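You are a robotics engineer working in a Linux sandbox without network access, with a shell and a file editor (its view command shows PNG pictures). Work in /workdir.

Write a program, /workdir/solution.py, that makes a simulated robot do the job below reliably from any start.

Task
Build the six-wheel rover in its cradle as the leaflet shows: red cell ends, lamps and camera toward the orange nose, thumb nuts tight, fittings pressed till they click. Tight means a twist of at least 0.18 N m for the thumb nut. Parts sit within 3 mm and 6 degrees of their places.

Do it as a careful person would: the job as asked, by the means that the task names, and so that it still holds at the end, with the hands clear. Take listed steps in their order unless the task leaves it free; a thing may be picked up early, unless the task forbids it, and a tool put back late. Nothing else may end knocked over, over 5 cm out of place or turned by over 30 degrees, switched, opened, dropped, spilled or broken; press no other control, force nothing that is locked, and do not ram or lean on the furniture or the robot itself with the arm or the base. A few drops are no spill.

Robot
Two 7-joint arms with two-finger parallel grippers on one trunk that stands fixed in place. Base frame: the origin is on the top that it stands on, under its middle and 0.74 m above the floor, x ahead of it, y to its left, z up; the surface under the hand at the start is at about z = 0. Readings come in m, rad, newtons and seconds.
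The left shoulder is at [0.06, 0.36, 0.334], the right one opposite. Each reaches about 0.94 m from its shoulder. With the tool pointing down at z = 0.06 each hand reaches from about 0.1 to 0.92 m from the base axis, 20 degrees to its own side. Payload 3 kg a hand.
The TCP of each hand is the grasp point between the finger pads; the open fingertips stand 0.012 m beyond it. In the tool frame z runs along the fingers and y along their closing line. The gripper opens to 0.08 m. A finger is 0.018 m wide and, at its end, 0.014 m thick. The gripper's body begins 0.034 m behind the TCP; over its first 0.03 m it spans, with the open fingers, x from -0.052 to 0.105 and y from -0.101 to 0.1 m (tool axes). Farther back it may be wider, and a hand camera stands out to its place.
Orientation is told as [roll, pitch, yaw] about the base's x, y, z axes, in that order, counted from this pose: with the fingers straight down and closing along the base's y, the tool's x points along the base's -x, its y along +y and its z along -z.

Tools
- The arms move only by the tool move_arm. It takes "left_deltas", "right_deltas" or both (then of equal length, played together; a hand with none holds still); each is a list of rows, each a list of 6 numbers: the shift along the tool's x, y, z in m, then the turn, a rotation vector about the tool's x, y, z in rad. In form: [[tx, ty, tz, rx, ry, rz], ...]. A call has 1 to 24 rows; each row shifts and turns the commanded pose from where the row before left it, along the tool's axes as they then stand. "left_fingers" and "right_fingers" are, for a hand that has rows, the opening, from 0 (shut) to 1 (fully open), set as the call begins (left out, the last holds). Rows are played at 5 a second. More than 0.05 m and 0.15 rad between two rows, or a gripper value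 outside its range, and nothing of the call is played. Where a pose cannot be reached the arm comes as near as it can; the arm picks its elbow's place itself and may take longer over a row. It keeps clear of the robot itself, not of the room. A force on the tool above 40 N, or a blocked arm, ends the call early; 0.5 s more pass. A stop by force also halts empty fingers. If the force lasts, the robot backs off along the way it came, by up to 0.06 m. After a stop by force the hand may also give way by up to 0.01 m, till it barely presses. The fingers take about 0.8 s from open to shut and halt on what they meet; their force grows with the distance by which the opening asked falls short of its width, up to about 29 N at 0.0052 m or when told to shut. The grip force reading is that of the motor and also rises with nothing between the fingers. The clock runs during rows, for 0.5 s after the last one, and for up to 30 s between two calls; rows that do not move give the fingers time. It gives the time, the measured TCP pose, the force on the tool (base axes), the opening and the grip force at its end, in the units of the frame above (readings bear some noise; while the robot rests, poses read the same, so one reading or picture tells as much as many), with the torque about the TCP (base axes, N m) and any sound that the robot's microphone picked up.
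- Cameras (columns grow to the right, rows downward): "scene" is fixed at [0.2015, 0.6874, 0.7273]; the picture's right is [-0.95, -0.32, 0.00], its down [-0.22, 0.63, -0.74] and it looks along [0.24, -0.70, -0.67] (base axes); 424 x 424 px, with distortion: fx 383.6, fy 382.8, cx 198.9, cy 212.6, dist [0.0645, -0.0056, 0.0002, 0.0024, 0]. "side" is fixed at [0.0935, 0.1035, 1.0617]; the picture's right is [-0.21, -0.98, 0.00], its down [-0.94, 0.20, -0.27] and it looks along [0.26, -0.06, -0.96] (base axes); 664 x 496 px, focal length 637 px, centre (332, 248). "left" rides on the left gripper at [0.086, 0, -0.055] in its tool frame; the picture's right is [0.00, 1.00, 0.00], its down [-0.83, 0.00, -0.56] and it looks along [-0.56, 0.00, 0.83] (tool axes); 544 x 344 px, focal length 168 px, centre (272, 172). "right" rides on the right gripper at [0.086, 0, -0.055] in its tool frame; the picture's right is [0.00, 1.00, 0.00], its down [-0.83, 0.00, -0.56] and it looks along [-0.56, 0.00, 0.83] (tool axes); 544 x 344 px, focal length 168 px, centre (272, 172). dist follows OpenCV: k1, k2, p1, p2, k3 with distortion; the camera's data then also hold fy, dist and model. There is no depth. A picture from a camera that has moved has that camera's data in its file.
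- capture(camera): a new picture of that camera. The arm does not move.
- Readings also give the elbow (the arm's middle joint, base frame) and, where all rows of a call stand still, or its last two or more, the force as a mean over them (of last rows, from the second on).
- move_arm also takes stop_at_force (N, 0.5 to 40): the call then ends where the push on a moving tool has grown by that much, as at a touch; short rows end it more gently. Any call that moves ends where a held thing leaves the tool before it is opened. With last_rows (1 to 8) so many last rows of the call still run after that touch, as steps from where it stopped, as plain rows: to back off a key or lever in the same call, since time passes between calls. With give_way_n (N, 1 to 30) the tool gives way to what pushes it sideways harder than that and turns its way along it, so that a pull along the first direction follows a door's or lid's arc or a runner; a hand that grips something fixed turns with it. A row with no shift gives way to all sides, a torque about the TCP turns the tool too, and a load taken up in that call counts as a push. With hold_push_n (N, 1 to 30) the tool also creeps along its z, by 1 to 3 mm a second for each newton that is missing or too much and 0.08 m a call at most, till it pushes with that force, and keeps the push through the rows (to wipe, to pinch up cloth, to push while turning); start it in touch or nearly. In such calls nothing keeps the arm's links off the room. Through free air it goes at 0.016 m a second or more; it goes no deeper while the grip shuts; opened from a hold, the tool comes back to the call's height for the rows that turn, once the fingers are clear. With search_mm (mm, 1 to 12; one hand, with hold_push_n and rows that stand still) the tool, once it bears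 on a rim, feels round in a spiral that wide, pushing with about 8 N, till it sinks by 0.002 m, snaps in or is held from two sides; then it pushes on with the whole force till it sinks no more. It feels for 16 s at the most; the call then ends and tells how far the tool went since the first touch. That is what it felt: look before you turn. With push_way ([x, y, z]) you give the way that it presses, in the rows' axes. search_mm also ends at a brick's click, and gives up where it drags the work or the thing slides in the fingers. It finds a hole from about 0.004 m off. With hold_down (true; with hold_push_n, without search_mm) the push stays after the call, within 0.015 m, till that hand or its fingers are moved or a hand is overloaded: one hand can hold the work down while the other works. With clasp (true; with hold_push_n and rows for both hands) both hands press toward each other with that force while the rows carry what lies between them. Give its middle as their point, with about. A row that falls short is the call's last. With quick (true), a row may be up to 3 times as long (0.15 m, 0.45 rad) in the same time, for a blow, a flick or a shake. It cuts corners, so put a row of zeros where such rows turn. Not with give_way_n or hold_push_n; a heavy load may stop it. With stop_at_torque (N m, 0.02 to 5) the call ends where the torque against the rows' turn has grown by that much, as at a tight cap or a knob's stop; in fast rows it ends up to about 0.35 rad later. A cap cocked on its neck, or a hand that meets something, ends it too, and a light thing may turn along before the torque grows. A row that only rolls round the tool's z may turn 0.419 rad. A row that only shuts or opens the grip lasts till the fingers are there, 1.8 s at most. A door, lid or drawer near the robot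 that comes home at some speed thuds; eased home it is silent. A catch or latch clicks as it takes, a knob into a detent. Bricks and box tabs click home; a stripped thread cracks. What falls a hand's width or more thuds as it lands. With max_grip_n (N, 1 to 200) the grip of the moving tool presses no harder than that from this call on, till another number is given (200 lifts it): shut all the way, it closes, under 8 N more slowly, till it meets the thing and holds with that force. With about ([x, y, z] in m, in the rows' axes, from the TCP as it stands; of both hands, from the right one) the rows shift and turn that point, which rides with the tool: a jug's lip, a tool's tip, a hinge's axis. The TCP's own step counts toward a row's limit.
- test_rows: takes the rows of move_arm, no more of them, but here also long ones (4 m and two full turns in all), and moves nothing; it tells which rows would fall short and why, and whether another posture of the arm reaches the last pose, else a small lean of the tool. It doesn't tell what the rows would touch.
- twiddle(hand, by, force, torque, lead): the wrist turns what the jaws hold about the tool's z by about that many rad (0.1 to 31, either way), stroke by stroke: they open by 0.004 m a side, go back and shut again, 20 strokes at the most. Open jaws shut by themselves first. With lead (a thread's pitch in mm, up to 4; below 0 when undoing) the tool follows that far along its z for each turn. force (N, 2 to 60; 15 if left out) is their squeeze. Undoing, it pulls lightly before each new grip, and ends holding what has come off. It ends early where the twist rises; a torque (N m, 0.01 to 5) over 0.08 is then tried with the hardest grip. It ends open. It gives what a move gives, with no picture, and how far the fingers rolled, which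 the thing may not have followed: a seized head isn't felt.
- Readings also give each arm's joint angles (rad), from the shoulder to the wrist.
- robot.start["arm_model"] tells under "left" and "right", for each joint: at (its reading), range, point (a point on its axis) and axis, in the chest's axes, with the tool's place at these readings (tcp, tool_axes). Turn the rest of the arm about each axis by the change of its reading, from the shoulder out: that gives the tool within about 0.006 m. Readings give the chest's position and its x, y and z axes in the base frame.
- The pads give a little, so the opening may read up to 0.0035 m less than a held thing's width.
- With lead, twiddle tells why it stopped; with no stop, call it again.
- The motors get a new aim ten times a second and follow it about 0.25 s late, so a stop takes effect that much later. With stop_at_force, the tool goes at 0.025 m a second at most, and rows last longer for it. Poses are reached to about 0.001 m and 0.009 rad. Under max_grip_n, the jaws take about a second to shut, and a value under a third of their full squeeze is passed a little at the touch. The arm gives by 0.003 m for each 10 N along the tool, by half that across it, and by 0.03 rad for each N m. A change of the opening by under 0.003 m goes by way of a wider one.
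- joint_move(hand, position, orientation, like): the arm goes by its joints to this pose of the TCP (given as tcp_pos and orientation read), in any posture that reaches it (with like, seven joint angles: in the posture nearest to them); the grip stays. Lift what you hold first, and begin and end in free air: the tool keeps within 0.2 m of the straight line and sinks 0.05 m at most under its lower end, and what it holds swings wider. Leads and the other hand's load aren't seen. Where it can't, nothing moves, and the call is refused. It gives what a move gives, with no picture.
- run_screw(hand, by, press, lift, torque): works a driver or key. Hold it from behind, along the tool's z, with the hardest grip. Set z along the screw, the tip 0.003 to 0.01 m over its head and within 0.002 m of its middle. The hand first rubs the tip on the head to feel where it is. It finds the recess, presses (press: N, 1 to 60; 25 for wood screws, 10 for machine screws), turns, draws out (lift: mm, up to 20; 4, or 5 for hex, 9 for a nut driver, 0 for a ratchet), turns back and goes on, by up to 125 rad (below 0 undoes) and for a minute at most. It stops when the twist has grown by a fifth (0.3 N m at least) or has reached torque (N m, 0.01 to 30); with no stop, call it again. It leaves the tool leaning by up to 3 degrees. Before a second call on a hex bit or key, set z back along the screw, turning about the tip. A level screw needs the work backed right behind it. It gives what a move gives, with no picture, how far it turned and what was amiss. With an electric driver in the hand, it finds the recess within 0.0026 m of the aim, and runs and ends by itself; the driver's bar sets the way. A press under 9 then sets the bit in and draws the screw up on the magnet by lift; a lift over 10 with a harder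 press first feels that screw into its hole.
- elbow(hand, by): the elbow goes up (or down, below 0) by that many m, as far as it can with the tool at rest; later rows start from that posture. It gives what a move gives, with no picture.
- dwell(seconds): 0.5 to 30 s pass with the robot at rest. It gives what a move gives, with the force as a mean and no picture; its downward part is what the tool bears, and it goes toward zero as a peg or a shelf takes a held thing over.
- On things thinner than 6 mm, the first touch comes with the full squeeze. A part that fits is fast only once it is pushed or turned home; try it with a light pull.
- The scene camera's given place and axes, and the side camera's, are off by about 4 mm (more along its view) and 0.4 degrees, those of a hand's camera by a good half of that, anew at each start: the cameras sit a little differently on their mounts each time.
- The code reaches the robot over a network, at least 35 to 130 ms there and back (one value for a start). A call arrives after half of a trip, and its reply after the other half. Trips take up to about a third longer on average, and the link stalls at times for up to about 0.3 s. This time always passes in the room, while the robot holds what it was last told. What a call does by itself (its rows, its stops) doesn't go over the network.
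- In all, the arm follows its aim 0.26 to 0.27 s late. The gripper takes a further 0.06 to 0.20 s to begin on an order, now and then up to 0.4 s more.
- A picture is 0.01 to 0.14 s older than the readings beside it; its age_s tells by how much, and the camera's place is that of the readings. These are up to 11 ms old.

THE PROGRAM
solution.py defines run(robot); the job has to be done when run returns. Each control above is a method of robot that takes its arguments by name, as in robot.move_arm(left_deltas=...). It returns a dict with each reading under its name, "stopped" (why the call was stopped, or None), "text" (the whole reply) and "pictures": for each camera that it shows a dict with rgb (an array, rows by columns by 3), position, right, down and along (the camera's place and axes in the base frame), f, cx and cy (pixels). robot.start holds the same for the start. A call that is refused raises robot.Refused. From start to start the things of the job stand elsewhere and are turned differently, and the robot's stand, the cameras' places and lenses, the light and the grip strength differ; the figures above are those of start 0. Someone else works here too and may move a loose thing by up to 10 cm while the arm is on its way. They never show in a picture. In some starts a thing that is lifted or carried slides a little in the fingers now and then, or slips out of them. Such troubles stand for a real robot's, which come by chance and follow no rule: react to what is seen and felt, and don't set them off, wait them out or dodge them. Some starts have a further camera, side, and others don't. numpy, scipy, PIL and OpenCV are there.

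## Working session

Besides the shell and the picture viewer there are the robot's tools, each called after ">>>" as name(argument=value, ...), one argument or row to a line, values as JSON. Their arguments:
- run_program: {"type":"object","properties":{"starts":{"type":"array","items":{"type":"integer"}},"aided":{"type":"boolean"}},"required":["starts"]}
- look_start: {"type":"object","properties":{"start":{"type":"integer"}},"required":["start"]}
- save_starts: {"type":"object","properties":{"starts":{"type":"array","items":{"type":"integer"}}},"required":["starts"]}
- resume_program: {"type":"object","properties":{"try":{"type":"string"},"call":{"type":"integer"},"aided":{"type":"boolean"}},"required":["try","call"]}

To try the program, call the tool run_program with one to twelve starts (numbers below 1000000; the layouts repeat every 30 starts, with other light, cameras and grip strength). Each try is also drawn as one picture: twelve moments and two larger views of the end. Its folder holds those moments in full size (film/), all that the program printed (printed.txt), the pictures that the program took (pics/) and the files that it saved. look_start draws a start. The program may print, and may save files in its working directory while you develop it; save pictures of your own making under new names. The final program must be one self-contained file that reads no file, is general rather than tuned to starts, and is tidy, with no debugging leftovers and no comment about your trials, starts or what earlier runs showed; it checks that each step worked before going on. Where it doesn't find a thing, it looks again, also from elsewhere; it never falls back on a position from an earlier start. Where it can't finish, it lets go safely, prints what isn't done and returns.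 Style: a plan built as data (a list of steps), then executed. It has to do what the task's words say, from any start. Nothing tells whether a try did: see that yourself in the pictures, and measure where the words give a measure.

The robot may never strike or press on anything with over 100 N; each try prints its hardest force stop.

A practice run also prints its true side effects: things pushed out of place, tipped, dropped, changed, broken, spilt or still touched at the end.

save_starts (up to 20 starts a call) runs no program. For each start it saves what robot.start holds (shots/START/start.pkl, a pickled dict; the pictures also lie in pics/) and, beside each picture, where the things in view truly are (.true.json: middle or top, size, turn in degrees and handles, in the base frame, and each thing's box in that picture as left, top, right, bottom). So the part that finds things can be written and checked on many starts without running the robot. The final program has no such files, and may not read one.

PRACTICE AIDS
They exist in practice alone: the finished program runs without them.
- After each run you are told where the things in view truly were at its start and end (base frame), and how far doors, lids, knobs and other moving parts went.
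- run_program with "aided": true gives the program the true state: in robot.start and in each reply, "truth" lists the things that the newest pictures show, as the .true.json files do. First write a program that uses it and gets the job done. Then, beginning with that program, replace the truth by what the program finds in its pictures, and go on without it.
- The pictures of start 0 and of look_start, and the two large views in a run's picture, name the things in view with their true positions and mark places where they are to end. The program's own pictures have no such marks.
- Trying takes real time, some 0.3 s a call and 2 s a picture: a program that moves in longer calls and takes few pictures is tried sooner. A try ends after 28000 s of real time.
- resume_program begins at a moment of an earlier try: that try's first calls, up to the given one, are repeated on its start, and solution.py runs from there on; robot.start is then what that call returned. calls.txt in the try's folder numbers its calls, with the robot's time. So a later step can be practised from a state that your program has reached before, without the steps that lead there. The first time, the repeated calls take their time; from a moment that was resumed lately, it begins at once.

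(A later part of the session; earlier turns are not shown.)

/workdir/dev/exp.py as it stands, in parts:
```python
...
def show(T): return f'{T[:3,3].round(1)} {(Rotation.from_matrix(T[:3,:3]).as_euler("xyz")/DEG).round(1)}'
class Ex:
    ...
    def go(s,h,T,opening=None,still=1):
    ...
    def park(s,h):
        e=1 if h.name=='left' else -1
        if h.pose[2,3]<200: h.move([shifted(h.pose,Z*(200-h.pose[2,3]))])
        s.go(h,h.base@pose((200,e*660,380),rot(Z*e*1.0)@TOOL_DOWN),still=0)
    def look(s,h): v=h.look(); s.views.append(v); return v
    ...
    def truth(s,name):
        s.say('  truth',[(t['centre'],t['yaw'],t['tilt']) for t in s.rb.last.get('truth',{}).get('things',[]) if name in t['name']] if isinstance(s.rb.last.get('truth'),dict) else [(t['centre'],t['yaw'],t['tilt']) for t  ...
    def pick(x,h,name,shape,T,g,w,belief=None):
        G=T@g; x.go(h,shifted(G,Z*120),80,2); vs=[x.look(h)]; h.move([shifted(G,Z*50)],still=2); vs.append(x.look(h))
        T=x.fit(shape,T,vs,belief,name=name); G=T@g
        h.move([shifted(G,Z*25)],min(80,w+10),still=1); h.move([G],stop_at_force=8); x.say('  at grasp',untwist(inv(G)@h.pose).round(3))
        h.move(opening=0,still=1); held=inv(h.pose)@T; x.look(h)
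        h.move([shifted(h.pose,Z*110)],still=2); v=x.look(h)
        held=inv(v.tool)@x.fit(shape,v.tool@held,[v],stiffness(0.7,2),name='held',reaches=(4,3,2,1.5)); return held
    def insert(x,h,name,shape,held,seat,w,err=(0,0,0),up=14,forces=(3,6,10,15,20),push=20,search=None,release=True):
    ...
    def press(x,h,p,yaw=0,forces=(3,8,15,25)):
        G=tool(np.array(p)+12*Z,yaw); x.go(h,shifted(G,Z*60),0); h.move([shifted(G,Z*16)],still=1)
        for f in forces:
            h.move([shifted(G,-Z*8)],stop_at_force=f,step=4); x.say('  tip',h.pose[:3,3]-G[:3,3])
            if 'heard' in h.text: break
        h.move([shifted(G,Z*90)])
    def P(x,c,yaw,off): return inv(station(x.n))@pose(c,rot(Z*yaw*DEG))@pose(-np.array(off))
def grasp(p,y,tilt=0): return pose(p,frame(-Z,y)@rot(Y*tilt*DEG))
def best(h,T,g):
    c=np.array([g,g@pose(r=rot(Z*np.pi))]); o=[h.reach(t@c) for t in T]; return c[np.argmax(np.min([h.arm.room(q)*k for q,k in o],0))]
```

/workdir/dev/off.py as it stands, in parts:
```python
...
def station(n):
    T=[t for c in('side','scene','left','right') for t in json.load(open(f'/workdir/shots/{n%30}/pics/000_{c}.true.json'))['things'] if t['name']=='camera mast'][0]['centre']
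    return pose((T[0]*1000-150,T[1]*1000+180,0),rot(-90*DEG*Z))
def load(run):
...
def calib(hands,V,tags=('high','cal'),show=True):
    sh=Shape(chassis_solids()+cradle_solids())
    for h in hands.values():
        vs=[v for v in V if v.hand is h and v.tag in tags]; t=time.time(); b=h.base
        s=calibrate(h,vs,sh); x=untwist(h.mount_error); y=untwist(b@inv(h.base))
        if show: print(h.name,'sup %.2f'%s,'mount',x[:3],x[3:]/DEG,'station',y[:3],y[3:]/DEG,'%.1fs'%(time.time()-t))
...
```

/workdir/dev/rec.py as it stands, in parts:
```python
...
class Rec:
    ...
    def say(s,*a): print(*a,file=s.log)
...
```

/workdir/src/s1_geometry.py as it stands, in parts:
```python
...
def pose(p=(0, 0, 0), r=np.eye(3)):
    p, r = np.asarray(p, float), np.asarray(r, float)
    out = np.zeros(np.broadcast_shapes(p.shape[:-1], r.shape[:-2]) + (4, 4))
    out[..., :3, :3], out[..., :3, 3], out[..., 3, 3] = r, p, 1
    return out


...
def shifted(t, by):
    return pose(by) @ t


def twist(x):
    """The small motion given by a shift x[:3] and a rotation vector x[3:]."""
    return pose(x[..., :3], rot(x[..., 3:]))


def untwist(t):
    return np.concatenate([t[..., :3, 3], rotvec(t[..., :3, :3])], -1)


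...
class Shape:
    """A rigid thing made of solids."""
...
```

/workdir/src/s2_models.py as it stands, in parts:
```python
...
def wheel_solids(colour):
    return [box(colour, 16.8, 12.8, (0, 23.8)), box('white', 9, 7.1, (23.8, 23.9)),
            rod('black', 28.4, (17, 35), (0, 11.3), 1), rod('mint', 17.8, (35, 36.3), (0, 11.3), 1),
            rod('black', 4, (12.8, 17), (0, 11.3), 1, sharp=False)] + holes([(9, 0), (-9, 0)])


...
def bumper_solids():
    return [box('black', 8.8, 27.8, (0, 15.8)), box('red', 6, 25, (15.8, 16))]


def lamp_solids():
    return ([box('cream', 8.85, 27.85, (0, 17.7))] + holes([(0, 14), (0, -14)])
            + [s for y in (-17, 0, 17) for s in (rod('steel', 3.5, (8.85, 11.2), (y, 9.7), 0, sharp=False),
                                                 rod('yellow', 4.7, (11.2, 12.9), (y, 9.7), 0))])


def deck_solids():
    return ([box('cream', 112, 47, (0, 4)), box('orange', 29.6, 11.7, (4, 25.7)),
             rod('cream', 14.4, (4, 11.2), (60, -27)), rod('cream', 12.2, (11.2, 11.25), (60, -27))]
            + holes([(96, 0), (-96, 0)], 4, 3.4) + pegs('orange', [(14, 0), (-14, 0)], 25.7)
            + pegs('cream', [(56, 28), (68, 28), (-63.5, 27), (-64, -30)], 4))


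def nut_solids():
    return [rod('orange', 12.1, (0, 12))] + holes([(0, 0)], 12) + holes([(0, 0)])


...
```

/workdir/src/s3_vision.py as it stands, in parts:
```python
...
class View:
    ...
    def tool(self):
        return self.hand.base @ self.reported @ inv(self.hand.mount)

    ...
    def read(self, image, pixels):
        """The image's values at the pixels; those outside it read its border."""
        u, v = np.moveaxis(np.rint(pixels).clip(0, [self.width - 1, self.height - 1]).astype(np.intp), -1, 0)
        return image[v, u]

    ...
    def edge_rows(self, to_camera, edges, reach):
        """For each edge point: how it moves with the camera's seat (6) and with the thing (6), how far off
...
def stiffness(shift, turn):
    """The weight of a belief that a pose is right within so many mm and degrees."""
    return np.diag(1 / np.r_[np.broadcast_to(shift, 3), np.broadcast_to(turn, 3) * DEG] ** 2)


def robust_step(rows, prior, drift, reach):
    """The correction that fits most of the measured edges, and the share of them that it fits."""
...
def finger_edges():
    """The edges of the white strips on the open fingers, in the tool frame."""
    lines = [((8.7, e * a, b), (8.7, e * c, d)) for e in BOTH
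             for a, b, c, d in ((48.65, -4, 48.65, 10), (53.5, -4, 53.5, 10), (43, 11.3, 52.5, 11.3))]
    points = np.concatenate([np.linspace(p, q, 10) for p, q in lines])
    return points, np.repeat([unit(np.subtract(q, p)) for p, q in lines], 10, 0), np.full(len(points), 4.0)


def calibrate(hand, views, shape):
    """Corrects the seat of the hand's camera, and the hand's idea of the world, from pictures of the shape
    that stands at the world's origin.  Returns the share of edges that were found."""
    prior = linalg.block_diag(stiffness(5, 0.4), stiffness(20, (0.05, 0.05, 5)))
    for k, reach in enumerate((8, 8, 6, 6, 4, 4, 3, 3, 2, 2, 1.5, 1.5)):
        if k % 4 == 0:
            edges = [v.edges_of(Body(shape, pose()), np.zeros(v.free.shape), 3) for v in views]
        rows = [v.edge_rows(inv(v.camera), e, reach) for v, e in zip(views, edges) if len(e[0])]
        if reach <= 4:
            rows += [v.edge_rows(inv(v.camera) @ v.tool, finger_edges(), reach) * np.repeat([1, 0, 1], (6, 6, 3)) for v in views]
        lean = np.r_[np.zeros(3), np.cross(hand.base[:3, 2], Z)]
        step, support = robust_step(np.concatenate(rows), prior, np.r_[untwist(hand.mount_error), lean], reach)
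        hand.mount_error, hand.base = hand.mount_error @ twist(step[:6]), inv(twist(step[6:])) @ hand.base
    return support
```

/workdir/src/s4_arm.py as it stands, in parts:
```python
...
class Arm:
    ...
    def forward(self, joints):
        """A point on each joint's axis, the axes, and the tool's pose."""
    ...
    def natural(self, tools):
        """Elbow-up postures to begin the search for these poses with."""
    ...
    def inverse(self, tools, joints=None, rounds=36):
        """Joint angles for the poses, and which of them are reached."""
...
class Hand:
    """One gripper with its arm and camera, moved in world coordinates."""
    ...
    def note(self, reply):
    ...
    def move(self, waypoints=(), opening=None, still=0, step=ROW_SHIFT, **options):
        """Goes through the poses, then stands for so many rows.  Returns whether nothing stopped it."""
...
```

View /workdir/v/leaf.png

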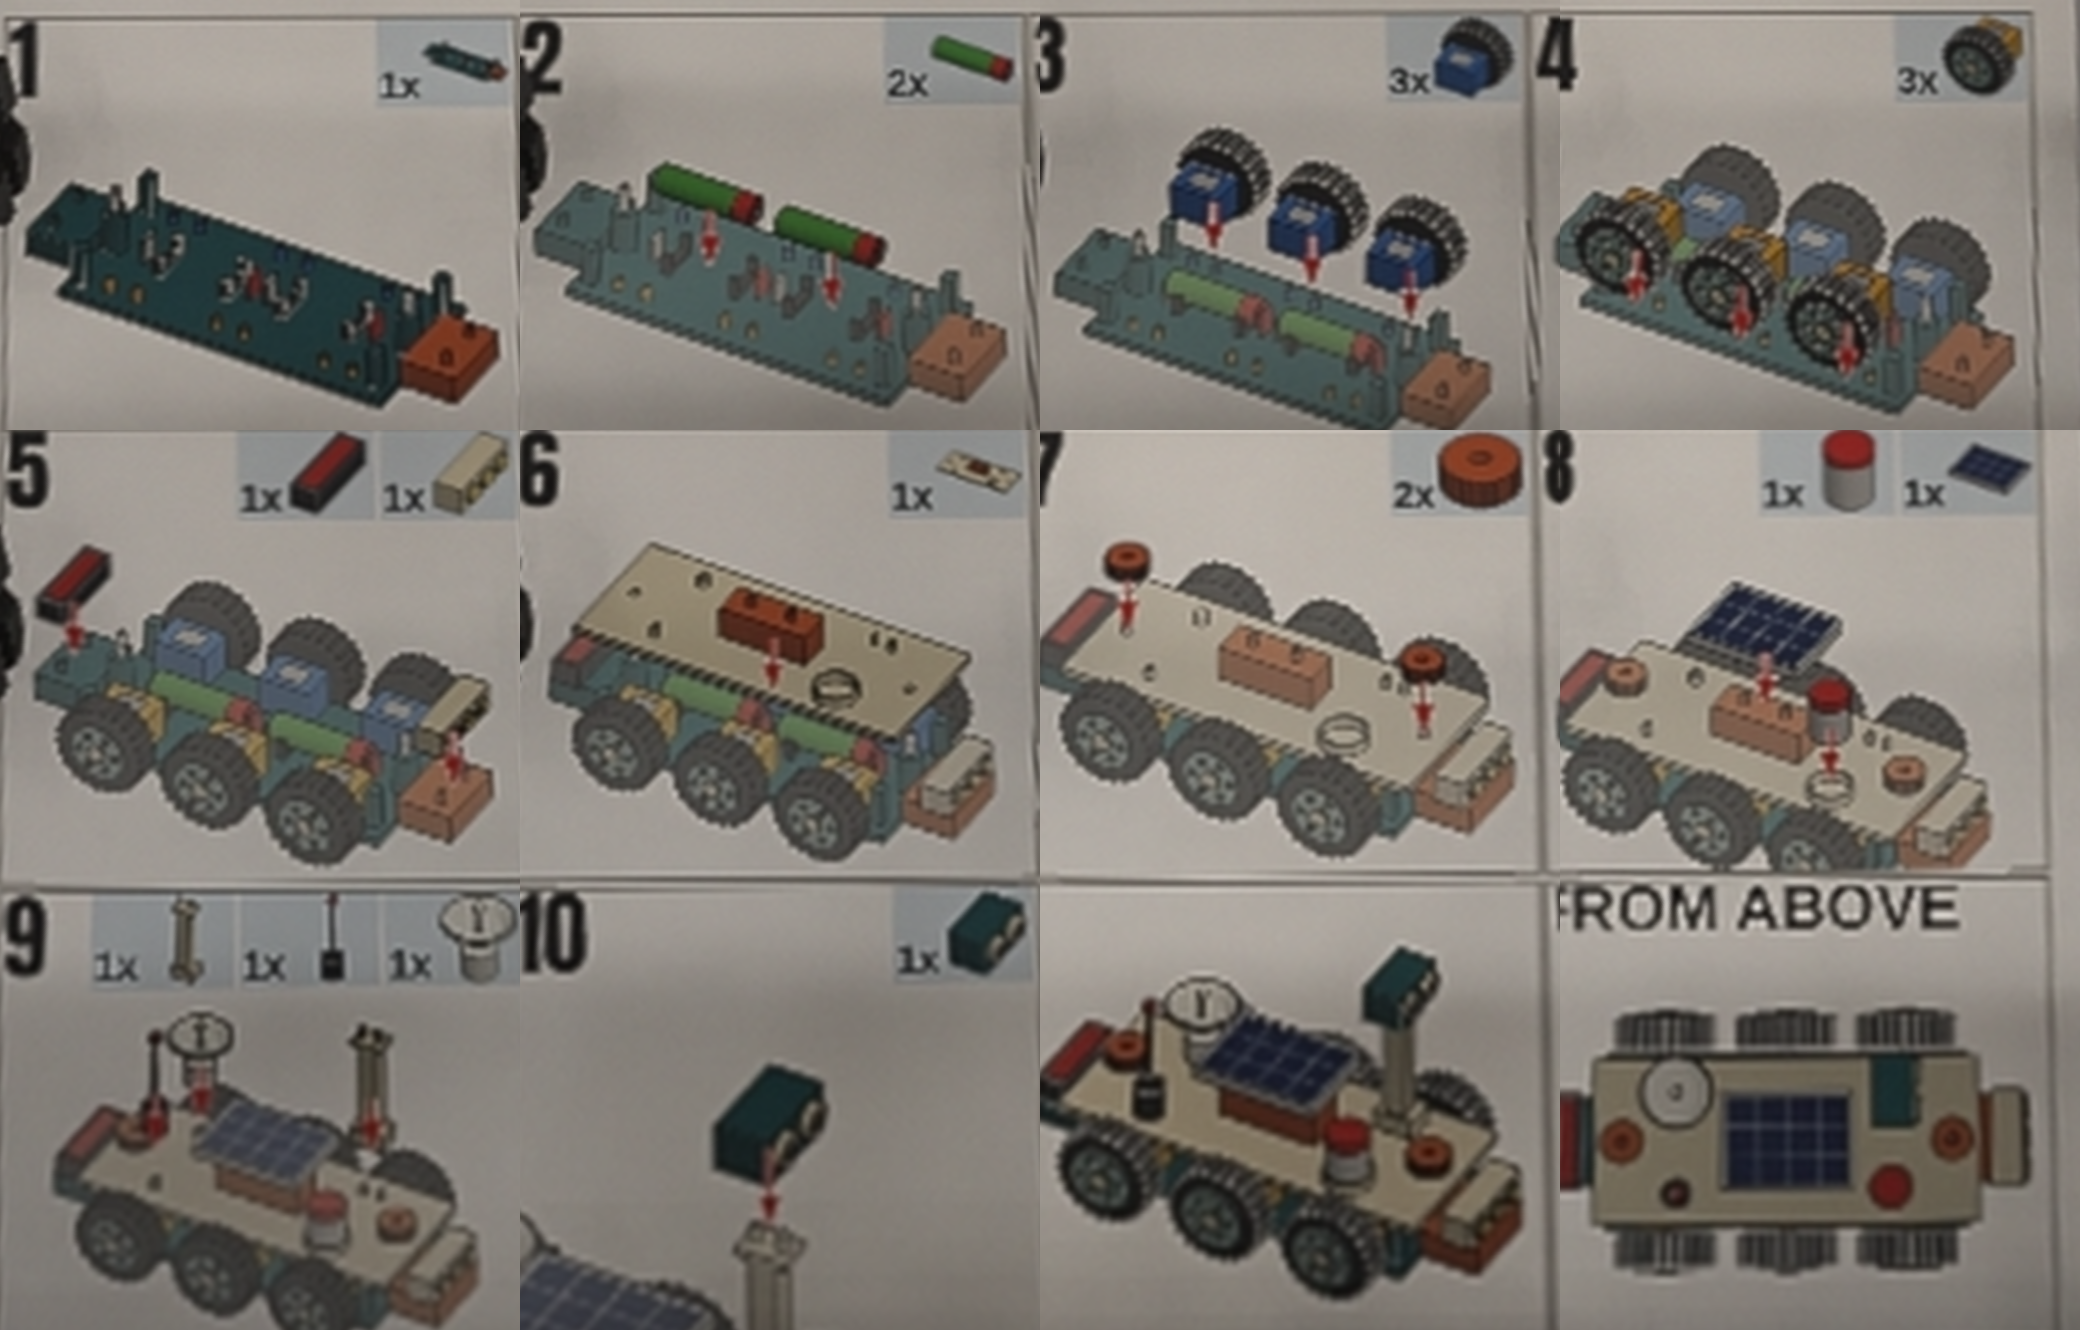

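```bash
cd /workdir; python3 tools/list.py | cut -c1-260 | head -40; cat tools/list.py
```

```text
== rover deck 30 {(0.224, 0.094, 0.035)} {'centre', 'yaw', 'box', 'size', 'foot_top_z', 'tilt', 'name'}
0:(487,9,36,y-90,t0) 1:(495,50,36,y-90,t0) 2:(495,50,36,y-90,t0) 3:(495,-50,36,y-90,t0) 4:(495,50,36,y-90,t0) 5:(495,-50,36,y-90,t0) 6:(495,-50,36,y-90,t0) 7:(495,-50,36,y-90,t0) 8:(495,50,36,y-90,t0) 9:(495,50,36,y-90,t0) 10:(495,0,36,y-90,t0) 11:(482,14,36,y
== sample canister 30 {(0.025, 0.025, 0.033)} {'centre', 'yaw', 'box', 'size', 'foot_top_z', 'tilt', 'name'}
0:(509,-293,27,y164,t0) 1:(536,-186,27,y-176,t0) 2:(451,-136,27,y-37,t0) 3:(259,-139,27,y-148,t0) 4:(267,-42,27,y157,t0) 5:(230,-89,27,y-48,t0) 6:(442,-263,27,y11,t0) 7:(397,-226,27,y-169,t0) 8:(380,-227,27,y97,t0) 9:(561,-259,17,y176,t0) 10:(399,-396,17,y-99,
== green cell 60 {(0.065, 0.018, 0.018)} {'centre', 'yaw', 'box', 'size', 'foot_top_z', 'tilt', 'name'}
0:(388,318,19,y149,t9) 0:(170,270,9,y127,t9) 1:(270,219,19,y-23,t9) 1:(357,234,19,y-121,t9) 2:(364,378,19,y-90,t9) 2:(231,414,19,y-7,t9) 3:(216,52,17,y13,t15) 3:(468,108,19,y48,t0) 4:(235,391,19,y-125,t9) 4:(451,394,19,y-50,t9) 5:(376,270,19,y-10,t9) 5:(205,21
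== yellow wheel unit 90 {(0.058, 0.049, 0.058)} {'centre', 'yaw', 'box', 'size', 'foot_top_z', 'tilt', 'name'}
0:(566,287,26,y148,t33) 0:(313,275,39,y-90,t0) 0:(226,115,29,y-84,t9) 1:(247,123,39,y-177,t9) 1:(516,212,39,y-98,t9) 1:(244,377,39,y-101,t9) 2:(214,297,29,y-114,t9) 2:(234,149,39,y161,t9) 2:(655,371,23,y-150,t150) 3:(377,158,39,y13,t0) 3:(518,305,39,y17,t0) 3:
== blue wheel unit 90 {(0.058, 0.049, 0.058)} {'centre', 'yaw', 'box', 'size', 'foot_top_z', 'tilt', 'name'}
0:(192,-62,26,y-9,t82) 0:(399,-195,39,y-178,t9) 0:(218,-118,29,y89,t9) 1:(264,-260,39,y114,t9) 1:(420,-271,39,y84,t9) 1:(337,-297,39,y-90,t0) 2:(265,-198,39,y-101,t9) 2:(337,-225,39,y-90,t0) 2:(272,-294,39,y90,t9) 3:(402,-340,39,y-176,t0) 3:(229,-72,39,y-23,t0
== headlamp bar 30 {(0.018, 0.056, 0.018)} {'centre', 'yaw', 'box', 'size', 'foot_top_z', 'tilt', 'name'}
0:(244,-345,19,y39,t0) 1:(248,-41,19,y0,t0) 2:(231,33,19,y-143,t0) 3:(491,-457,9,y-112,t0) 4:(563,-202,9,y174,t0) 5:(513,-326,19,y-71,t0) 6:(267,-106,19,y-6,t0) 7:(269,-348,19,y-85,t0) 8:(235,79,19,y-44,t0) 9:(269,48,19,y-122,t0) 10:(216,37,17,y-65,t16) 11:(25
== rear bumper 30 {(0.018, 0.056, 0.016)} {'centre', 'yaw', 'box', 'size', 'foot_top_z', 'tilt', 'name'}
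0:(276,180,18,y-60,t0) 1:(454,278,18,y-41,t0) 2:(447,207,18,y-36,t0) 3:(247,185,18,y102,t0) 4:(562,326,14,y132,t14) 5:(544,204,18,y-21,t0) 6:(465,103,18,y85,t0) 7:(268,-38,18,y164,t0) 8:(413,143,18,y-5,t0) 9:(583,371,8,y-147,t0) 10:(469,154,18,y-145,t0) 11:(41
== thumb nut 60 {(0.025, 0.025, 0.014)} {'centre', 'yaw', 'box', 'size', 'foot_top_z', 'tilt', 'name'}
0:(471,340,17,y-23,t0) 0:(375,229,17,y-10,t0) 1:(537,301,17,y114,t0) 1:(475,385,17,y-108,t0) 2:(477,355,17,y57,t0) 2:(426,361,17,y114,t0) 3:(248,272,17,y68,t0) 3:(362,313,17,y65,t0) 4:(453,275,17,y69,t0) 4:(553,398,12,y-29,t54) 5:(582,270,7,y-146,t0) 5:(580,32
== camera mast 30 {(0.024, 0.018, 0.09)} {'centre', 'yaw', 'box', 'size', 'foot_top_z', 'tilt', 'name'}
0:(500,-180,55,y-90,t0) 1:(500,-130,55,y-90,t0) 2:(500,-130,55,y-90,t0) 3:(500,-230,55,y-90,t0) 4:(500,-130,55,y-90,t0) 5:(500,-230,55,y-90,t0) 6:(500,-230,55,y-90,t0) 7:(500,-230,55,y-90,t0) 8:(500,-130,55,y-90,t0) 9:(500,-130,55,y-90,t0) 10:(500,-180,55,y-90
== rover camera 30 {(0.024, 0.042, 0.022)} {'centre', 'yaw', 'box', 'size', 'foot_top_z', 'tilt', 'name'}
0:(378,-336,21,y92,t0) 1:(513,-363,11,y156,t0) 2:(226,-59,21,y-97,t0) 3:(233,-291,21,y45,t0) 4:(267,-337,19,y120,t26) 5:(582,-348,11,y98,t0) 6:(435,-450,15,y-74,t25) 7:(552,-332,19,y87,t25) 8:(361,-297,21,y-20,t0) 9:(201,-99,12,y180,t90) 10:(567,-388,11,y53,t0
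import json,glob,collections
allt=collections.defaultdict(list)
for s in range(30):
    seen={}
    for c in ['side','scene','left','right']:
        for t in json.load(open(f'shots/{s}/pics/000_{c}.true.json'))['things']:
            seen[(t['name'],tuple(t['centre']))]=t
    for t in seen.values(): allt[t['name']].append((s,t))
for n,l in allt.items():
    print('==',n,len(l),set(tuple(t['size']) for s,t in l), set(k for s,t in l for k in t))
    print(' '.join(f"{s}:({t['centre'][0]*1000:.0f},{t['centre'][1]*1000:.0f},{t['centre'][2]*1000:.0f},y{t['yaw']:.0f},t{t['tilt']})" for s,t in l))
```

```bash
cd /workdir; export OMP_NUM_THREADS=1 OPENBLAS_NUM_THREADS=1
python3 - <<'E'
import re
s=open('src/s3_vision.py').read()
s=s.replace("""        if reach <= 4:
            rows += [v.edge_rows(inv(v.camera) @ v.tool, finger_edges(), reach) * np.repeat([1, 0, 1], (6, 6, 3)) for v in views]
""","")
open('src/s3_vision.py','w').write(s)
E
cat dev/t10.py dev/t11.py dev/t12.py
cat > dev/t13.py <<'E'
from off import *
for n in (11,20,9,22,27,14):
    n,hands,V=load(f'008_start{n}'); calib(hands,V)
    for h in hands.values():
        vs=[v for v in V if v.hand is h]; off=pose()
        for reach in (5,4,3,2,1.5):
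            rows=np.concatenate([v.edge_rows(inv(v.camera)@v.tool@off,finger_edges(),reach)[:,6:] for v in vs])
            st,sup=robust_step(rows,stiffness(3,0.001),untwist(off),reach); off=off@twist(st)
        print('     fingers',h.name,untwist(off)[:3],'%.2f'%sup)
E
cd dev; python3 t13.py
```

```text
from off import *
rows=[]
for r in (11,20,9,22,27,14):
    n,hands,V=load(f'008_start{r}'); calib(hands,V); row=[]
    for i in (1,11):
        v=V[i]; res=1/6
        for ys in (np.arange(-62,-34,res),np.arange(34,62,res)):
            Ys,Zs=np.meshgrid(ys,np.arange(18,-14,-res)); P=apply(v.tool,np.stack([np.full_like(Ys,9),Ys,Zs],-1))
            uv=v.project(P)[0].astype(np.float32); im=cv2.remap(u8(v),uv[...,0],uv[...,1],cv2.INTER_CUBIC)
            for y in (-40,40,-54.5,54.5):
                u=int(round((y-ys[0])/res)); 
                if 0<=u<im.shape[1]: im[::4,u]=(255,255,0)
            for z in (12,-5): im[int(round((18-z)/res)),::4]=(255,255,0)
            row.append(label(im,f'{r}{v.hand.name[0]}'))
    rows.append(row)
save([rows[i]+rows[i+1] for i in (0,2,4)])
from t6 import *
from s4_arm import Hand
V=[]
for n in range(30):
    class Rb: start=pickle.load(open(f'/workdir/shots/{n}/start.pkl','rb'))
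    for h in('left','right'):
        H_=Hand(Rb,h); v=View(H_,Rb.start['pictures'][h]); H_.base=inv(H_.reported); v.free[:]=True; V.append(v)
S=asS(V); corr={'c':pose()}
M=np.array([untwist(inv(V[0].hand.mount)@v.hand.mount) for v in V]); print('mount',V[0].hand.mount.round(3),M.mean(0),M.std(0)*[1,1,1,57,57,57],np.std([v.opening for v in V]),np.mean([v.opening for v in V]),{v.focal for v in V})
def fing(p): p=D(p); return [s for e in BOTH for s in (box('white',p.x,(e*(40+p.y1),e*(40+p.y2)),(p.z0,p.z1)),box('black',p.x,(e*(40+p.y0),e*(40+p.y1)),(p.z0,p.z1),sharp=False),box('white',p.x,(e*(40+p.y1-1),e*(40+p.y2+2)),(p.z0-8,p.z0),sharp=False))]
par=dict(x=8.7,y0=1,y1=8.5,y2=13.5,z0=-5,z1=11.5); sh=Shape(fing(par))
X_=[]
for v in V:
    cov=[np.zeros_like(v.rgb[...,0])]; best=[]
    for d in itertools.product((-3,0,3),repeat=2):
        best.append(fit_edges(Body(sh,pose((0,d[0],d[1]))),[v],cov,stiffness(4,0.02),(4,3,3,2,1.5,1.5),1.5))
    T,s=max(best,key=lambda b:b[1]); X_.append(np.r_[T[:3,3],s])
X_=np.array(X_); print(X_.mean(0),np.median(X_,0),X_.std(0),X_[:,3].min())
inst=[dict(T=pose(x[:3]),views=[i],stiff=[.01,.01,.01,1e8,1e8,1e8]) for i,x in enumerate(X_)]
import io,contextlib
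with contextlib.redirect_stdout(io.StringIO()) as f: mfit.fit(fing,par,['y1','z1'],inst,S,corr,Rs=(2,1.5,1.5),step=1)
print(f.getvalue().split('\n')[:2]); print(np.mean([I['T'][:3,3] for I in inst],0))
grid([zoom(V[i],np.array([0,e*47,2.]),18,200,[Body(Shape(fing(par)),inst[i]['T'])],1.5) for i in range(0,60,5) for e in BOTH],8)
from off import *
hands,V=replay('010'); sh=Shape(chassis_solids()+cradle_solids())
for h,i in (('right',0),('left',17)):
    print(untwist(hands[h].mount_error),hands[h].base[:3,3]); print(calibrate(hands[h],V[i:i+5],sh),untwist(hands[h].mount_error),hands[h].base[:3,3],hands[h].base[:3,2]*1000)
pickle.dump({k:(x.base,x.mount_error) for k,x in hands.items()},open('cal11.pkl','wb'))
left sup 0.76 mount [-2.01  2.7  -1.15] [0.03 0.02 0.03] station [ 0.44 -0.65 -1.13] [ 0.01  0.   -0.02] 0.5s
right sup 0.77 mount [-0.37 -1.92  2.88] [0.   0.25 0.17] station [-0.1  -0.8  -2.58] [-0.01 -0.01 -0.11] 0.5s
     fingers left [ 1.83 -0.48 -2.35] 0.87
     fingers right [ 1.07 -0.08 -0.7 ] 0.93
left sup 0.80 mount [-1.36 -0.73 -3.75] [-0.32  0.16  0.12] station [ 0.34  0.95 -1.45] [-0.   -0.    0.09] 0.5s
right sup 0.73 mount [ 1.31  1.21 -2.44] [-0.18  0.06  0.02] station [ 1.14  0.24 -3.14] [-0.01 -0.01  0.01] 0.5s
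     fingers left [ 0.53 -0.27 -2.7 ] 0.90
     fingers right [-0.07 -1.09 -0.9 ] 0.88
left sup 0.78 mount [-3.43 -1.29  0.8 ] [ 0.02 -0.1   0.23] station [-0.9   0.36 -1.33] [ 0.01 -0.   -0.02] 0.5s
right sup 0.79 mount [-0.58 -0.05 -0.07] [ 0.04  0.21 -0.11] station [-0.49  1.05 -3.19] [-0.   -0.02 -0.1 ] 0.5s
     fingers left [ 0.77  0.63 -2.55] 0.91
     fingers right [-0.63  0.3  -1.13] 0.91
left sup 0.75 mount [-0.18 -0.38 -0.55] [-0.08  0.14 -0.26] station [ 0.57  1.   -1.35] [-0.   -0.    0.03] 0.5s
right sup 0.79 mount [-0.28 -0.67  3.4 ] [ 0.16  0.08 -0.13] station [ 1.22  0.28 -3.55] [-0.01  0.   -0.01] 0.5s
     fingers left [ 0.1  -0.74 -2.54] 0.90
     fingers right [-0.19 -1.24 -0.27] 0.95
left sup 0.79 mount [-1.95  0.13 -0.64] [-0.24  0.08  0.03] station [-1.19 -0.68 -1.85] [-0.   -0.01  0.15] 0.5s
right sup 0.78 mount [ 0.25 -0.36 -4.77] [-0.05 -0.04 -0.19] station [-1.55  0.2  -2.69] [-0.01  0.01  0.09] 0.5s
     fingers left [ 1.59  0.89 -1.59] 0.92
     fingers right [ 0.2   1.41 -1.2 ] 0.90
left sup 0.79 mount [-0.15  0.9  -3.3 ] [-0.27 -0.31 -0.07] station [-1.27 -0.06 -1.15] [-0.01  0.02  0.07] 0.5s
right sup 0.76 mount [-0.13 -0.08  2.65] [ 0.19 -0.31 -0.  ] station [-0.8   0.51 -2.66] [-0.01  0.   -0.04] 0.5s
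     fingers left [ 1.02  0.98 -2.65] 0.90
     fingers right [-0.11  0.58 -1.39] 0.90
```

```bash
cd /workdir; export OMP_NUM_THREADS=1 OPENBLAS_NUM_THREADS=1; cd dev; python3 - <<'E'
import pickle
from off import *
c=pickle.load(open('cal11.pkl','rb')); pickle.dump({k:(inv(station(11)),pose()) for k in c},open('cal11.pkl','wb'))
E
python3 t12.py; python3 t12.py; cd ..; python3 - <<'E'
import json
seen={}
for c in ['side','scene','left','right']:
    for t in json.load(open(f'shots/11/pics/000_{c}.true.json'))['things']: seen[(t['name'],tuple(t['centre']))]=t
for t in seen.values(): print(t['name'],t['centre'],t['yaw'],t['tilt'])
E
cat dev/t9.py | head -30
```

```text
[0. 0. 0. 0. 0. 0.] [  50. -350.   -0.]
0.7552690379400877 [-0.41 -1.74  2.8   0.    0.    0.  ] [  50.42 -349.07    2.58] [   0.23   -0.15 1000.  ]
[0. 0. 0. 0. 0. 0.] [  50. -350.   -0.]
0.762672300355309 [-1.98  3.03 -1.    0.    0.   -0.  ] [  49.38 -349.38    1.29] [   0.22    0.1  1000.  ]
[-0.41 -1.74  2.8   0.    0.    0.  ] [  50.42 -349.07    2.58]
0.7546127334179439 [-0.4  -1.73  2.79  0.    0.    0.  ] [  50.42 -349.07    2.57] [   0.23   -0.14 1000.  ]
[-1.98  3.03 -1.    0.    0.   -0.  ] [  49.38 -349.38    1.29]
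0.7640516710428997 [-1.98  3.03 -1.    0.    0.   -0.  ] [  49.37 -349.38    1.29] [   0.22    0.1  1000.  ]
rover deck [0.482, 0.014, 0.036] -85.0 0
sample canister [0.364, -0.159, 0.027] -131.0 0
green cell [0.509, 0.178, 0.019] 23.0 0
green cell [0.588, 0.371, 0.009] 144.0 0
yellow wheel unit [0.313, 0.253, 0.039] -90.0 0
yellow wheel unit [0.258, 0.376, 0.039] -103.0 0
yellow wheel unit [0.233, 0.276, 0.039] 49.0 0
blue wheel unit [0.259, -0.296, 0.039] 148.0 0
blue wheel unit [0.259, -0.142, 0.039] -150.0 0
blue wheel unit [0.425, -0.3, 0.039] 107.0 0
headlamp bar [0.252, -0.004, 0.019] -115.0 0
rear bumper [0.418, 0.214, 0.018] -3.0 0
thumb nut [0.464, 0.372, 0.017] -13.0 0
thumb nut [0.351, 0.399, 0.017] -7.0 0
camera mast [0.5, -0.13, 0.055] -90.0 0
rover camera [0.445, -0.204, 0.021] -157.0 0
from t6 import *
from scipy.optimize import least_squares
hands,V=replay('010'); S=asS(V); corr={'c':pose()}
def unz(i,c,half,px,n=300):
    C=V[i].camera; c=np.array(c,float); d=unit(c-C[:3,3]); Dd=np.linalg.norm(c-C[:3,3]); up=Z if abs(d[2])<0.97 else Y
    r=unit(np.cross(d,up)); dn=np.cross(d,r); g=(np.array(px)-(n-1)/2)/(n/2)*half
    return C[:3,3],unit(c+g[0]*r+g[1]*dn-C[:3,3])
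def tri(c,half,obs):
    L=[unz(i,c,half,p) for i,p in obs.items()]; A=sum(np.eye(3)-np.outer(d,d) for o,d in L); b=sum((np.eye(3)-np.outer(d,d))@o for o,d in L); return np.linalg.solve(A,b)
top=tri((398,212,22),32,{5:(142,120),6:(143,62),7:(110,57),9:(187,116)}); print('feed',top)
rim=tri((398,212,22),32,{5:(143,152),6:(143,112),7:(110,103),9:(187,143)}); print('rim',rim)
c1=tri((318,215,15),55,{9:(58,265),6:(2,105)}); c2=tri((318,215,15),55,{9:(281,198),6:(243,150),11:(197,155)}); c3=tri((318,215,15),55,{9:(28,131),10:(52,180)}); print(c1,c2,c3)
def dish(p): p=D(p); return [rod('white',p.r,(0,p.h)),rod('a',p.r2,(p.h,p.h2)),rod('white',(p.r3,p.r35),(p.h2,p.h25)),rod('white',(p.r35,p.r4),(p.h25,p.h3)),rod('white',p.r4,(p.h3,p.h4)),rod('b',p.r5,(p.h4,p.h5)),rod('c',p.r6,(p.h5,p.h6))]
def panel(p): p=D(p); return [box('black',p.bx,p.by,(0,p.bh)),box('white',p.x,p.y,(p.bh,p.h)),box('navy',p.nx,p.ny,(p.h,p.h+.05))]
def can(p): p=D(p); return [rod('steel',p.r,(0,p.h)),rod('red',p.r2,(p.h,p.h2))]
def lamp(p): p=D(p); return [box('cream',p.x,p.y,(0,p.h))]+[s for y in(-p.ly,0,p.ly) for s in (rod('steel',p.r,(p.x,p.l),(y,p.lz),0),rod('yellow',p.r2,(p.l,p.l2),(y,p.lz),0))]
flat=[.01,.01,100,1e7,1e7,10]; rnd=[.01,.01,100,1e7,1e7,1e7]
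ex=unit(c2-c1); ez=unit(np.cross(ex,c3-c1)); Tp=pose((c2+c3)/2,np.c_[ex,np.cross(ez,ex),ez])@pose((0,0,-18))
J=[(dish,dict(r=9,h=18,r2=4.5,h2=24,r3=6,r35=15,h25=27,r4=21,h3=31,h4=33,r5=1.3,h5=top[2]-2,r6=3,h6=top[2]+.5),pose((rim[0],rim[1],-0.5)),(5,6,7,8,9),rnd,30),
 (panel,dict(bx=22,by=11,bh=11,x=38,y=29,h=18,nx=36,ny=27),Tp,(5,6,7,9,10,11),None,55),
 (can,dict(r=11.5,h=26,r2=12.4,h2=33),pose((209,14,10)),(12,13,1,3),rnd,25),
 (lamp,dict(x=9,y=28,h=18,ly=18,lz=9,r=4.5,l=11.5,r2=5,l2=13.5),pose((54,-98,10),rot(-25*DEG*Z)),(14,15,16,2,4),flat,35)]
rows=[]
for b,par,T,vs,st,half in J:
    inst=[dict(T=T,views=vs,**({'stiff':st} if st else {}))]
    mfit.fit(b,par,[],inst,S,corr,Rs=(5,4,3,2),show=False,step=1.5)
    mfit.fit(b,par,list(par),inst,S,corr,Rs=(4,3,3,2,2,1.5,1.5),step=1.5)
    B=Body(Shape(b(par)),inst[0]['T']); rows.append([zoom(V[i],apply(B.place,B.shape.centres.mean(0)*[0,0,0.8]),half,280,[B]) for i in vs[:5]])
save(rows)
```

View /workdir/shots/11/pics/000_side.png

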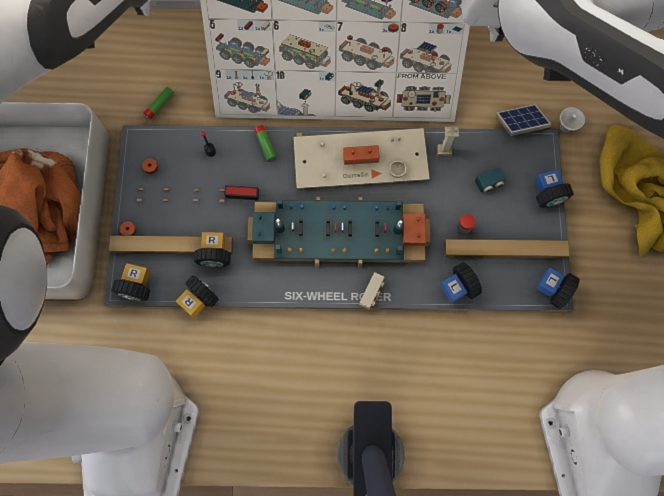

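```bash
cd /workdir; python3 - <<'E'
s=open('dev/exp.py').read()
s=s.replace("""    def P(x,c,yaw,off)""","""    def things(x):
        t=x.rb.last.get('truth',[]); return t.get('things',[]) if isinstance(t,dict) else t
    def where(x,h,name,T,off,dyaw=0,yaw=0):
        x.go(h,tool(T[:3,3]*[1,1,0]+[0,-20,190],yaw,15),80,1); x.look(h)
        c=[x.P(1000*np.array(t['centre']),t['yaw']+dyaw,off) for t in x.things() if name in t['name']]
        T2=min(c,key=lambda t:gap(t,T)[0]); x.say('  where',name,show(T2),gap(T,T2)[0].round(1)); return T2
    def touch(x,h,p,yaw=0):
        G=tool(np.array(p)+12*Z,yaw); x.go(h,shifted(G,Z*60),0); h.move([shifted(G,Z*12)],still=1)
        h.move([shifted(G,-Z*8)],stop_at_force=3,step=4); x.say('  tip',h.pose[:3,3]-G[:3,3])
        for f in (3,12): h.move(still=6,hold_push_n=f); x.say('  tip',f,h.pose[:3,3]-G[:3,3],'raw',h.reported[2,3]-12-p[2])
        h.move([shifted(G,Z*90)])
    def P(x,c,yaw,off)""")
open('dev/exp.py','w').write(s)
E
cat > solution.py <<'E'
import sys; sys.path.insert(0,'/workdir/dev')
from exp import *
def run(robot):
    x=Ex(robot,'/workdir/runs/010_start11'); L,R=x.H['left'],x.H['right']; P=x.P
    x.touch(L,(-35,-36,36)); x.touch(L,(-80,-90,10))
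    bumper=Shape(bumper_solids()); T=P((418,214,18),-3,(0,0,8)); T=x.where(L,'bumper',T,(0,0,8)); T=x.where(L,'bumper',T,(0,0,8)); seat=pose((-128,0,BLOCK_TOP)); g=best(L,[T,seat],grasp((0,0,16),X))
    held=x.pick(L,'bumper',bumper,T,g,18); x.insert(L,'bumper',bumper,held,seat,18)
    x.park(L); print('calls',x.rb.n)
    x.touch(R,(35,-36,36)); x.touch(R,(-40,-90,10))
    wheel=Shape(wheel_solids('blue'))
    T=P((425,-300,39),107+180,(0,11.5,11.3)); T=x.where(R,'blue',T,(0,11.5,11.3),180); seat=pose((0,36,PLATE_TOP)); g=best(R,[T,seat],grasp((0,0,20),X))
    held=x.pick(R,'wheel',wheel,T,g,34); x.insert(R,'blue',wheel,held,seat,34)
    print('calls',x.rb.n)
    T=P((259,-142,39),-150+180,(0,11.5,11.3)); T=x.where(R,'blue',T,(0,11.5,11.3),180); seat=pose((70,36,PLATE_TOP)); g=best(R,[T,seat],grasp((0,26,39),Y))
    held=x.pick(R,'wheel',wheel,T,g,19); x.insert(R,'blue',wheel,held,seat,19,forces=(3,6),push=0); x.press(R,(70,34,60),yaw=90)
    print('calls',x.rb.n)
    lamp=Shape(lamp_solids()); T=pose((54.2,-97.9,10),rot(-25.4*DEG*Z)); seat=pose((128,0,BLOCK_TOP)); g=best(R,[T,seat],grasp((0,0,17),Y))
    held=x.pick(R,'lamp',lamp,T,g,56); x.insert(R,'lamp',lamp,held,seat,56,err=(2,2,0),forces=(4,),search=5)
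    print('calls',x.rb.n)
    deck=Shape(deck_solids()); T=P((482,14,18),-85,(0,0,0)); seat=pose((0,0,DECK_FOOT)); g=best(R,[T,seat],grasp((0,0,21),Y))
    held=x.pick(R,'deck',deck,T,g,24); x.insert(R,'deck',deck,held,seat,24,up=22,forces=(3,6),push=10)
    x.park(R); print('calls',x.rb.n)
    nut=Shape(nut_solids()); T=P((464,372,17),-13,(0,0,7)); seat=pose((-96,0,DECK_TOP)); g=grasp((0,0,14),-Y)
    T=pose(T[:3,3],rot(90*DEG*Z)); g=best(L,[T,seat],grasp((0,0,14),Y))
    held=x.pick(L,'nut',nut,T,g,25,stiffness(5,(3,3,0.01))); x.insert(L,'nut',nut,held,seat,25,up=18,forces=(3,),push=5,release=False)
    print('calls',x.rb.n)
    for k in range(3):
        L.note(x.rb.twiddle(hand='left',by=15,torque=0.25,lead=1.5,force=15)); x.say(x.rb.last['text']); x.look(L); x.truth('nut')
E
```

```text
(no output)
```

>>> resume_program(
  try="010_start11",
  call=103,
  aided=true,
)

```text
start 11: the program crashed; ended at 169 s after 6 calls; force stops 0; side effects: none; picture: runs/012_start11/film.png
truly, at the start (base frame, m): rover deck middle [0.482, 0.014, 0.036], turned -85.0 degrees; sample canister middle [0.364, -0.159, 0.027], turned -131.0 degrees; green cell middle [0.509, 0.178, 0.019], turned 23.0 degrees; green cell middle [0.588, 0.371, 0.009], turned 144.0 degrees; yellow wheel unit middle [0.313, 0.253, 0.039], turned -90.0 degrees; yellow wheel unit middle [0.258, 0.376, 0.039], turned -103.0 degrees; yellow wheel unit middle [0.233, 0.276, 0.039], turned 49.0 degrees; blue wheel unit middle [0.259, -0.296, 0.039], turned 148.0 degrees; blue wheel unit middle [0.259, -0.142, 0.039], turned -150.0 degrees; blue wheel unit middle [0.425, -0.3, 0.039], turned 107.0 degrees; headlamp bar middle [0.252, -0.004, 0.019], turned -115.0 degrees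; rear bumper middle [0.418, 0.214, 0.018], turned -3.0 degrees; thumb nut middle [0.464, 0.372, 0.017], turned -13.0 degrees; thumb nut middle [0.351, 0.399, 0.017], turned -7.0 degrees; camera mast middle [0.5, -0.13, 0.055], turned -90.0 degrees; rover camera middle [0.445, -0.204, 0.021], turned -157.0 degrees
truly, at the end (base frame, m): rover deck middle [0.482, 0.014, 0.036], turned -85.0 degrees; sample canister middle [0.364, -0.159, 0.027], turned -131.0 degrees; green cell middle [0.35, 0.09, 0.049], turned -90.0 degrees; green cell middle [0.35, 0.01, 0.049], turned -90.0 degrees; yellow wheel unit middle [0.313, 0.253, 0.039], turned -90.0 degrees; yellow wheel unit middle [0.258, 0.376, 0.039], turned -103.0 degrees; yellow wheel unit middle [0.233, 0.276, 0.039], turned 49.0 degrees; blue wheel unit middle [0.259, -0.296, 0.039], turned 148.0 degrees; blue wheel unit middle [0.259, -0.142, 0.039], turned -150.0 degrees; blue wheel unit middle [0.425, -0.3, 0.039], turned 107.0 degrees; headlamp bar middle [0.252, -0.004, 0.019], turned -115.0 degrees; rear bumper middle [0.418, 0.214, 0.018], turned -3.0 degrees; thumb nut middle [0.351, 0.399, 0.017], turned -7.0 degrees; camera mast middle [0.5, -0.13, 0.055], turned -89.0 degrees; rover camera middle [0.445, -0.204, 0.021], turned -157.0 degrees; radio dish middle [0.553, -0.347, 0.023], turned 90.0 degrees
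Traceback (most recent call last):
  File "solution.py", line 5, in run
    x.touch(L,(-35,-36,36)); x.touch(L,(-80,-90,10))
                             ~~~~~~~^^^^^^^^^^^^^^^^
  File "/workdir/dev/exp.py", line 82, in touch
    G=tool(np.array(p)+12*Z,yaw); x.go(h,shifted(G,Z*60),0); h.move([shifted(G,Z*12)],still=1)
                                  ~~~~^^^^^^^^^^^^^^^^^^^^^
  File "/workdir/dev/exp.py", line 25, in go
    q,ok=h.reach(T[None]); assert ok[0],'no ik'
                                  ~~^^^
AssertionError: no ik
```

```bash
cd /workdir/dev; export OMP_NUM_THREADS=1 OPENBLAS_NUM_THREADS=1; cat ../runs/012*/log.txt | cut -c1-200; python3 - <<'E'
from exp import *
class Rb: start=pickle.load(open('/workdir/shots/11/start.pkl','rb'))
h=Hand(Rb,'left'); h.base=inv(station(11)); a=h.arm
print(a.low,a.high,a.at); print(a.points,a.axes)
for p in ((-80,-90,82),(-80,-90,22),(-100,-170,72)):
  for r in (36,60,100):
    T=inv(h.base)@tool(p)[None]; q,ok=a.inverse(T,None,r); print(a.natural(T),q,ok,gap(a.forward(q)[2],T))
E
```

```text
#1 t=162.1 move_arm left=14 f=0.0 -> [313.7, 83.9, 106.7] F [-0.4, 0.7, -0.2] op 0.0 
  go err [0.8  0.01] dq [-0.6   0.    0.6  -0.   -0.01  0.01  0.01]
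#2 t=163.1 move_arm left=2 -> [313.1, 84.9, 59.5] F [0.2, -0.3, -0.6] op 0.0 
#3 t=164.6 move_arm left=6 stop_at_force=3 -> [312.7, 85.4, 48.2] F [-0.6, 0.1, 1.0] op 0.0 stopped in row 5 (left hand): force
  tip [-0.81 -0.62  1.48]
#4 t=166.4 move_arm left=6 hold_push_n=3 -> [312.7, 85.4, 48.1] F [-0.4, 0.5, 4.6] op 0.0 
  tip 3 [-0.81 -0.62  1.38] raw 0.09999999999999432
#5 t=168.2 move_arm left=6 hold_push_n=12 -> [312.7, 85.4, 48.1] F [-1.6, 3.2, 13.6] op 0.0 
  tip 12 [-0.81 -0.62  1.38] raw 0.09999999999999432
#6 t=169.2 move_arm left=2 -> [312.9, 84.2, 133.6] F [0.2, 0.0, 0.0] op 0.0 
[-2.86 -1.73 -2.86  0.1  -2.86 -0.58 -3.65] [2.86 1.73 2.86 3.04 2.86 3.12 2.08] [-0.01 -0.07  0.    2.22  0.    0.99 -0.01]
[[ 60.1 360.  333.9]
 [ 60.1 360.  333.9]
 [ 37.4 359.7 649.1]
 [119.7 360.5 655. ]
 [486.6 364.  514.8]
 [486.6 364.  514.8]
 [574.6 364.8 407.8]] [[ 0.    0.   -1.  ]
 [-0.01  1.    0.  ]
 [ 0.07  0.   -1.  ]
 [-0.01  1.    0.  ]
 [-0.84 -0.01  0.55]
 [-0.01  1.    0.  ]
 [ 0.    0.    1.  ]]
[[ 0.86 -0.2   0.    2.1   0.    1.2   0.86]] [[ 0.85 -0.04  0.    2.99 -0.    0.18  0.86]] [False] (array([13.29]), array([0.02]))
[[ 0.86 -0.2   0.    2.1   0.    1.2   0.86]] [[ 0.85 -0.04  0.    2.99 -0.    0.18  0.86]] [False] (array([13.29]), array([0.02]))
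[[ 0.86 -0.2   0.    2.1   0.    1.2   0.86]] [[ 0.85 -0.04  0.    2.99 -0.    0.18  0.86]] [False] (array([13.29]), array([0.02]))
[[ 0.86 -0.2   0.    2.1   0.    1.2   0.86]] [[ 0.86  0.26 -0.    2.95 -0.   -0.07  0.86]] [ True] (array([0.]), array([0.]))
[[ 0.86 -0.2   0.    2.1   0.    1.2   0.86]] [[ 0.86  0.26 -0.    2.95 -0.   -0.07  0.86]] [ True] (array([0.]), array([0.]))
[[ 0.86 -0.2   0.    2.1   0.    1.2   0.86]] [[ 0.86  0.26 -0.    2.95 -0.   -0.07  0.86]] [ True] (array([0.]), array([0.]))
[[ 1.05 -0.2   0.    2.1   0.    1.2   1.05]] [[ 2.14 -0.78 -1.67  2.99 -1.56  0.77  1.99]] [False] (array([33.2]), array([0.05]))
[[ 1.05 -0.2   0.    2.1   0.    1.2   1.05]] [[ 2.14 -0.78 -1.67  2.99 -1.56  0.77  1.99]] [False] (array([33.19]), array([0.05]))
[[ 1.05 -0.2   0.    2.1   0.    1.2   1.05]] [[ 2.14 -0.78 -1.67  2.99 -1.56  0.77  1.99]] [False] (array([33.19]), array([0.05]))
```

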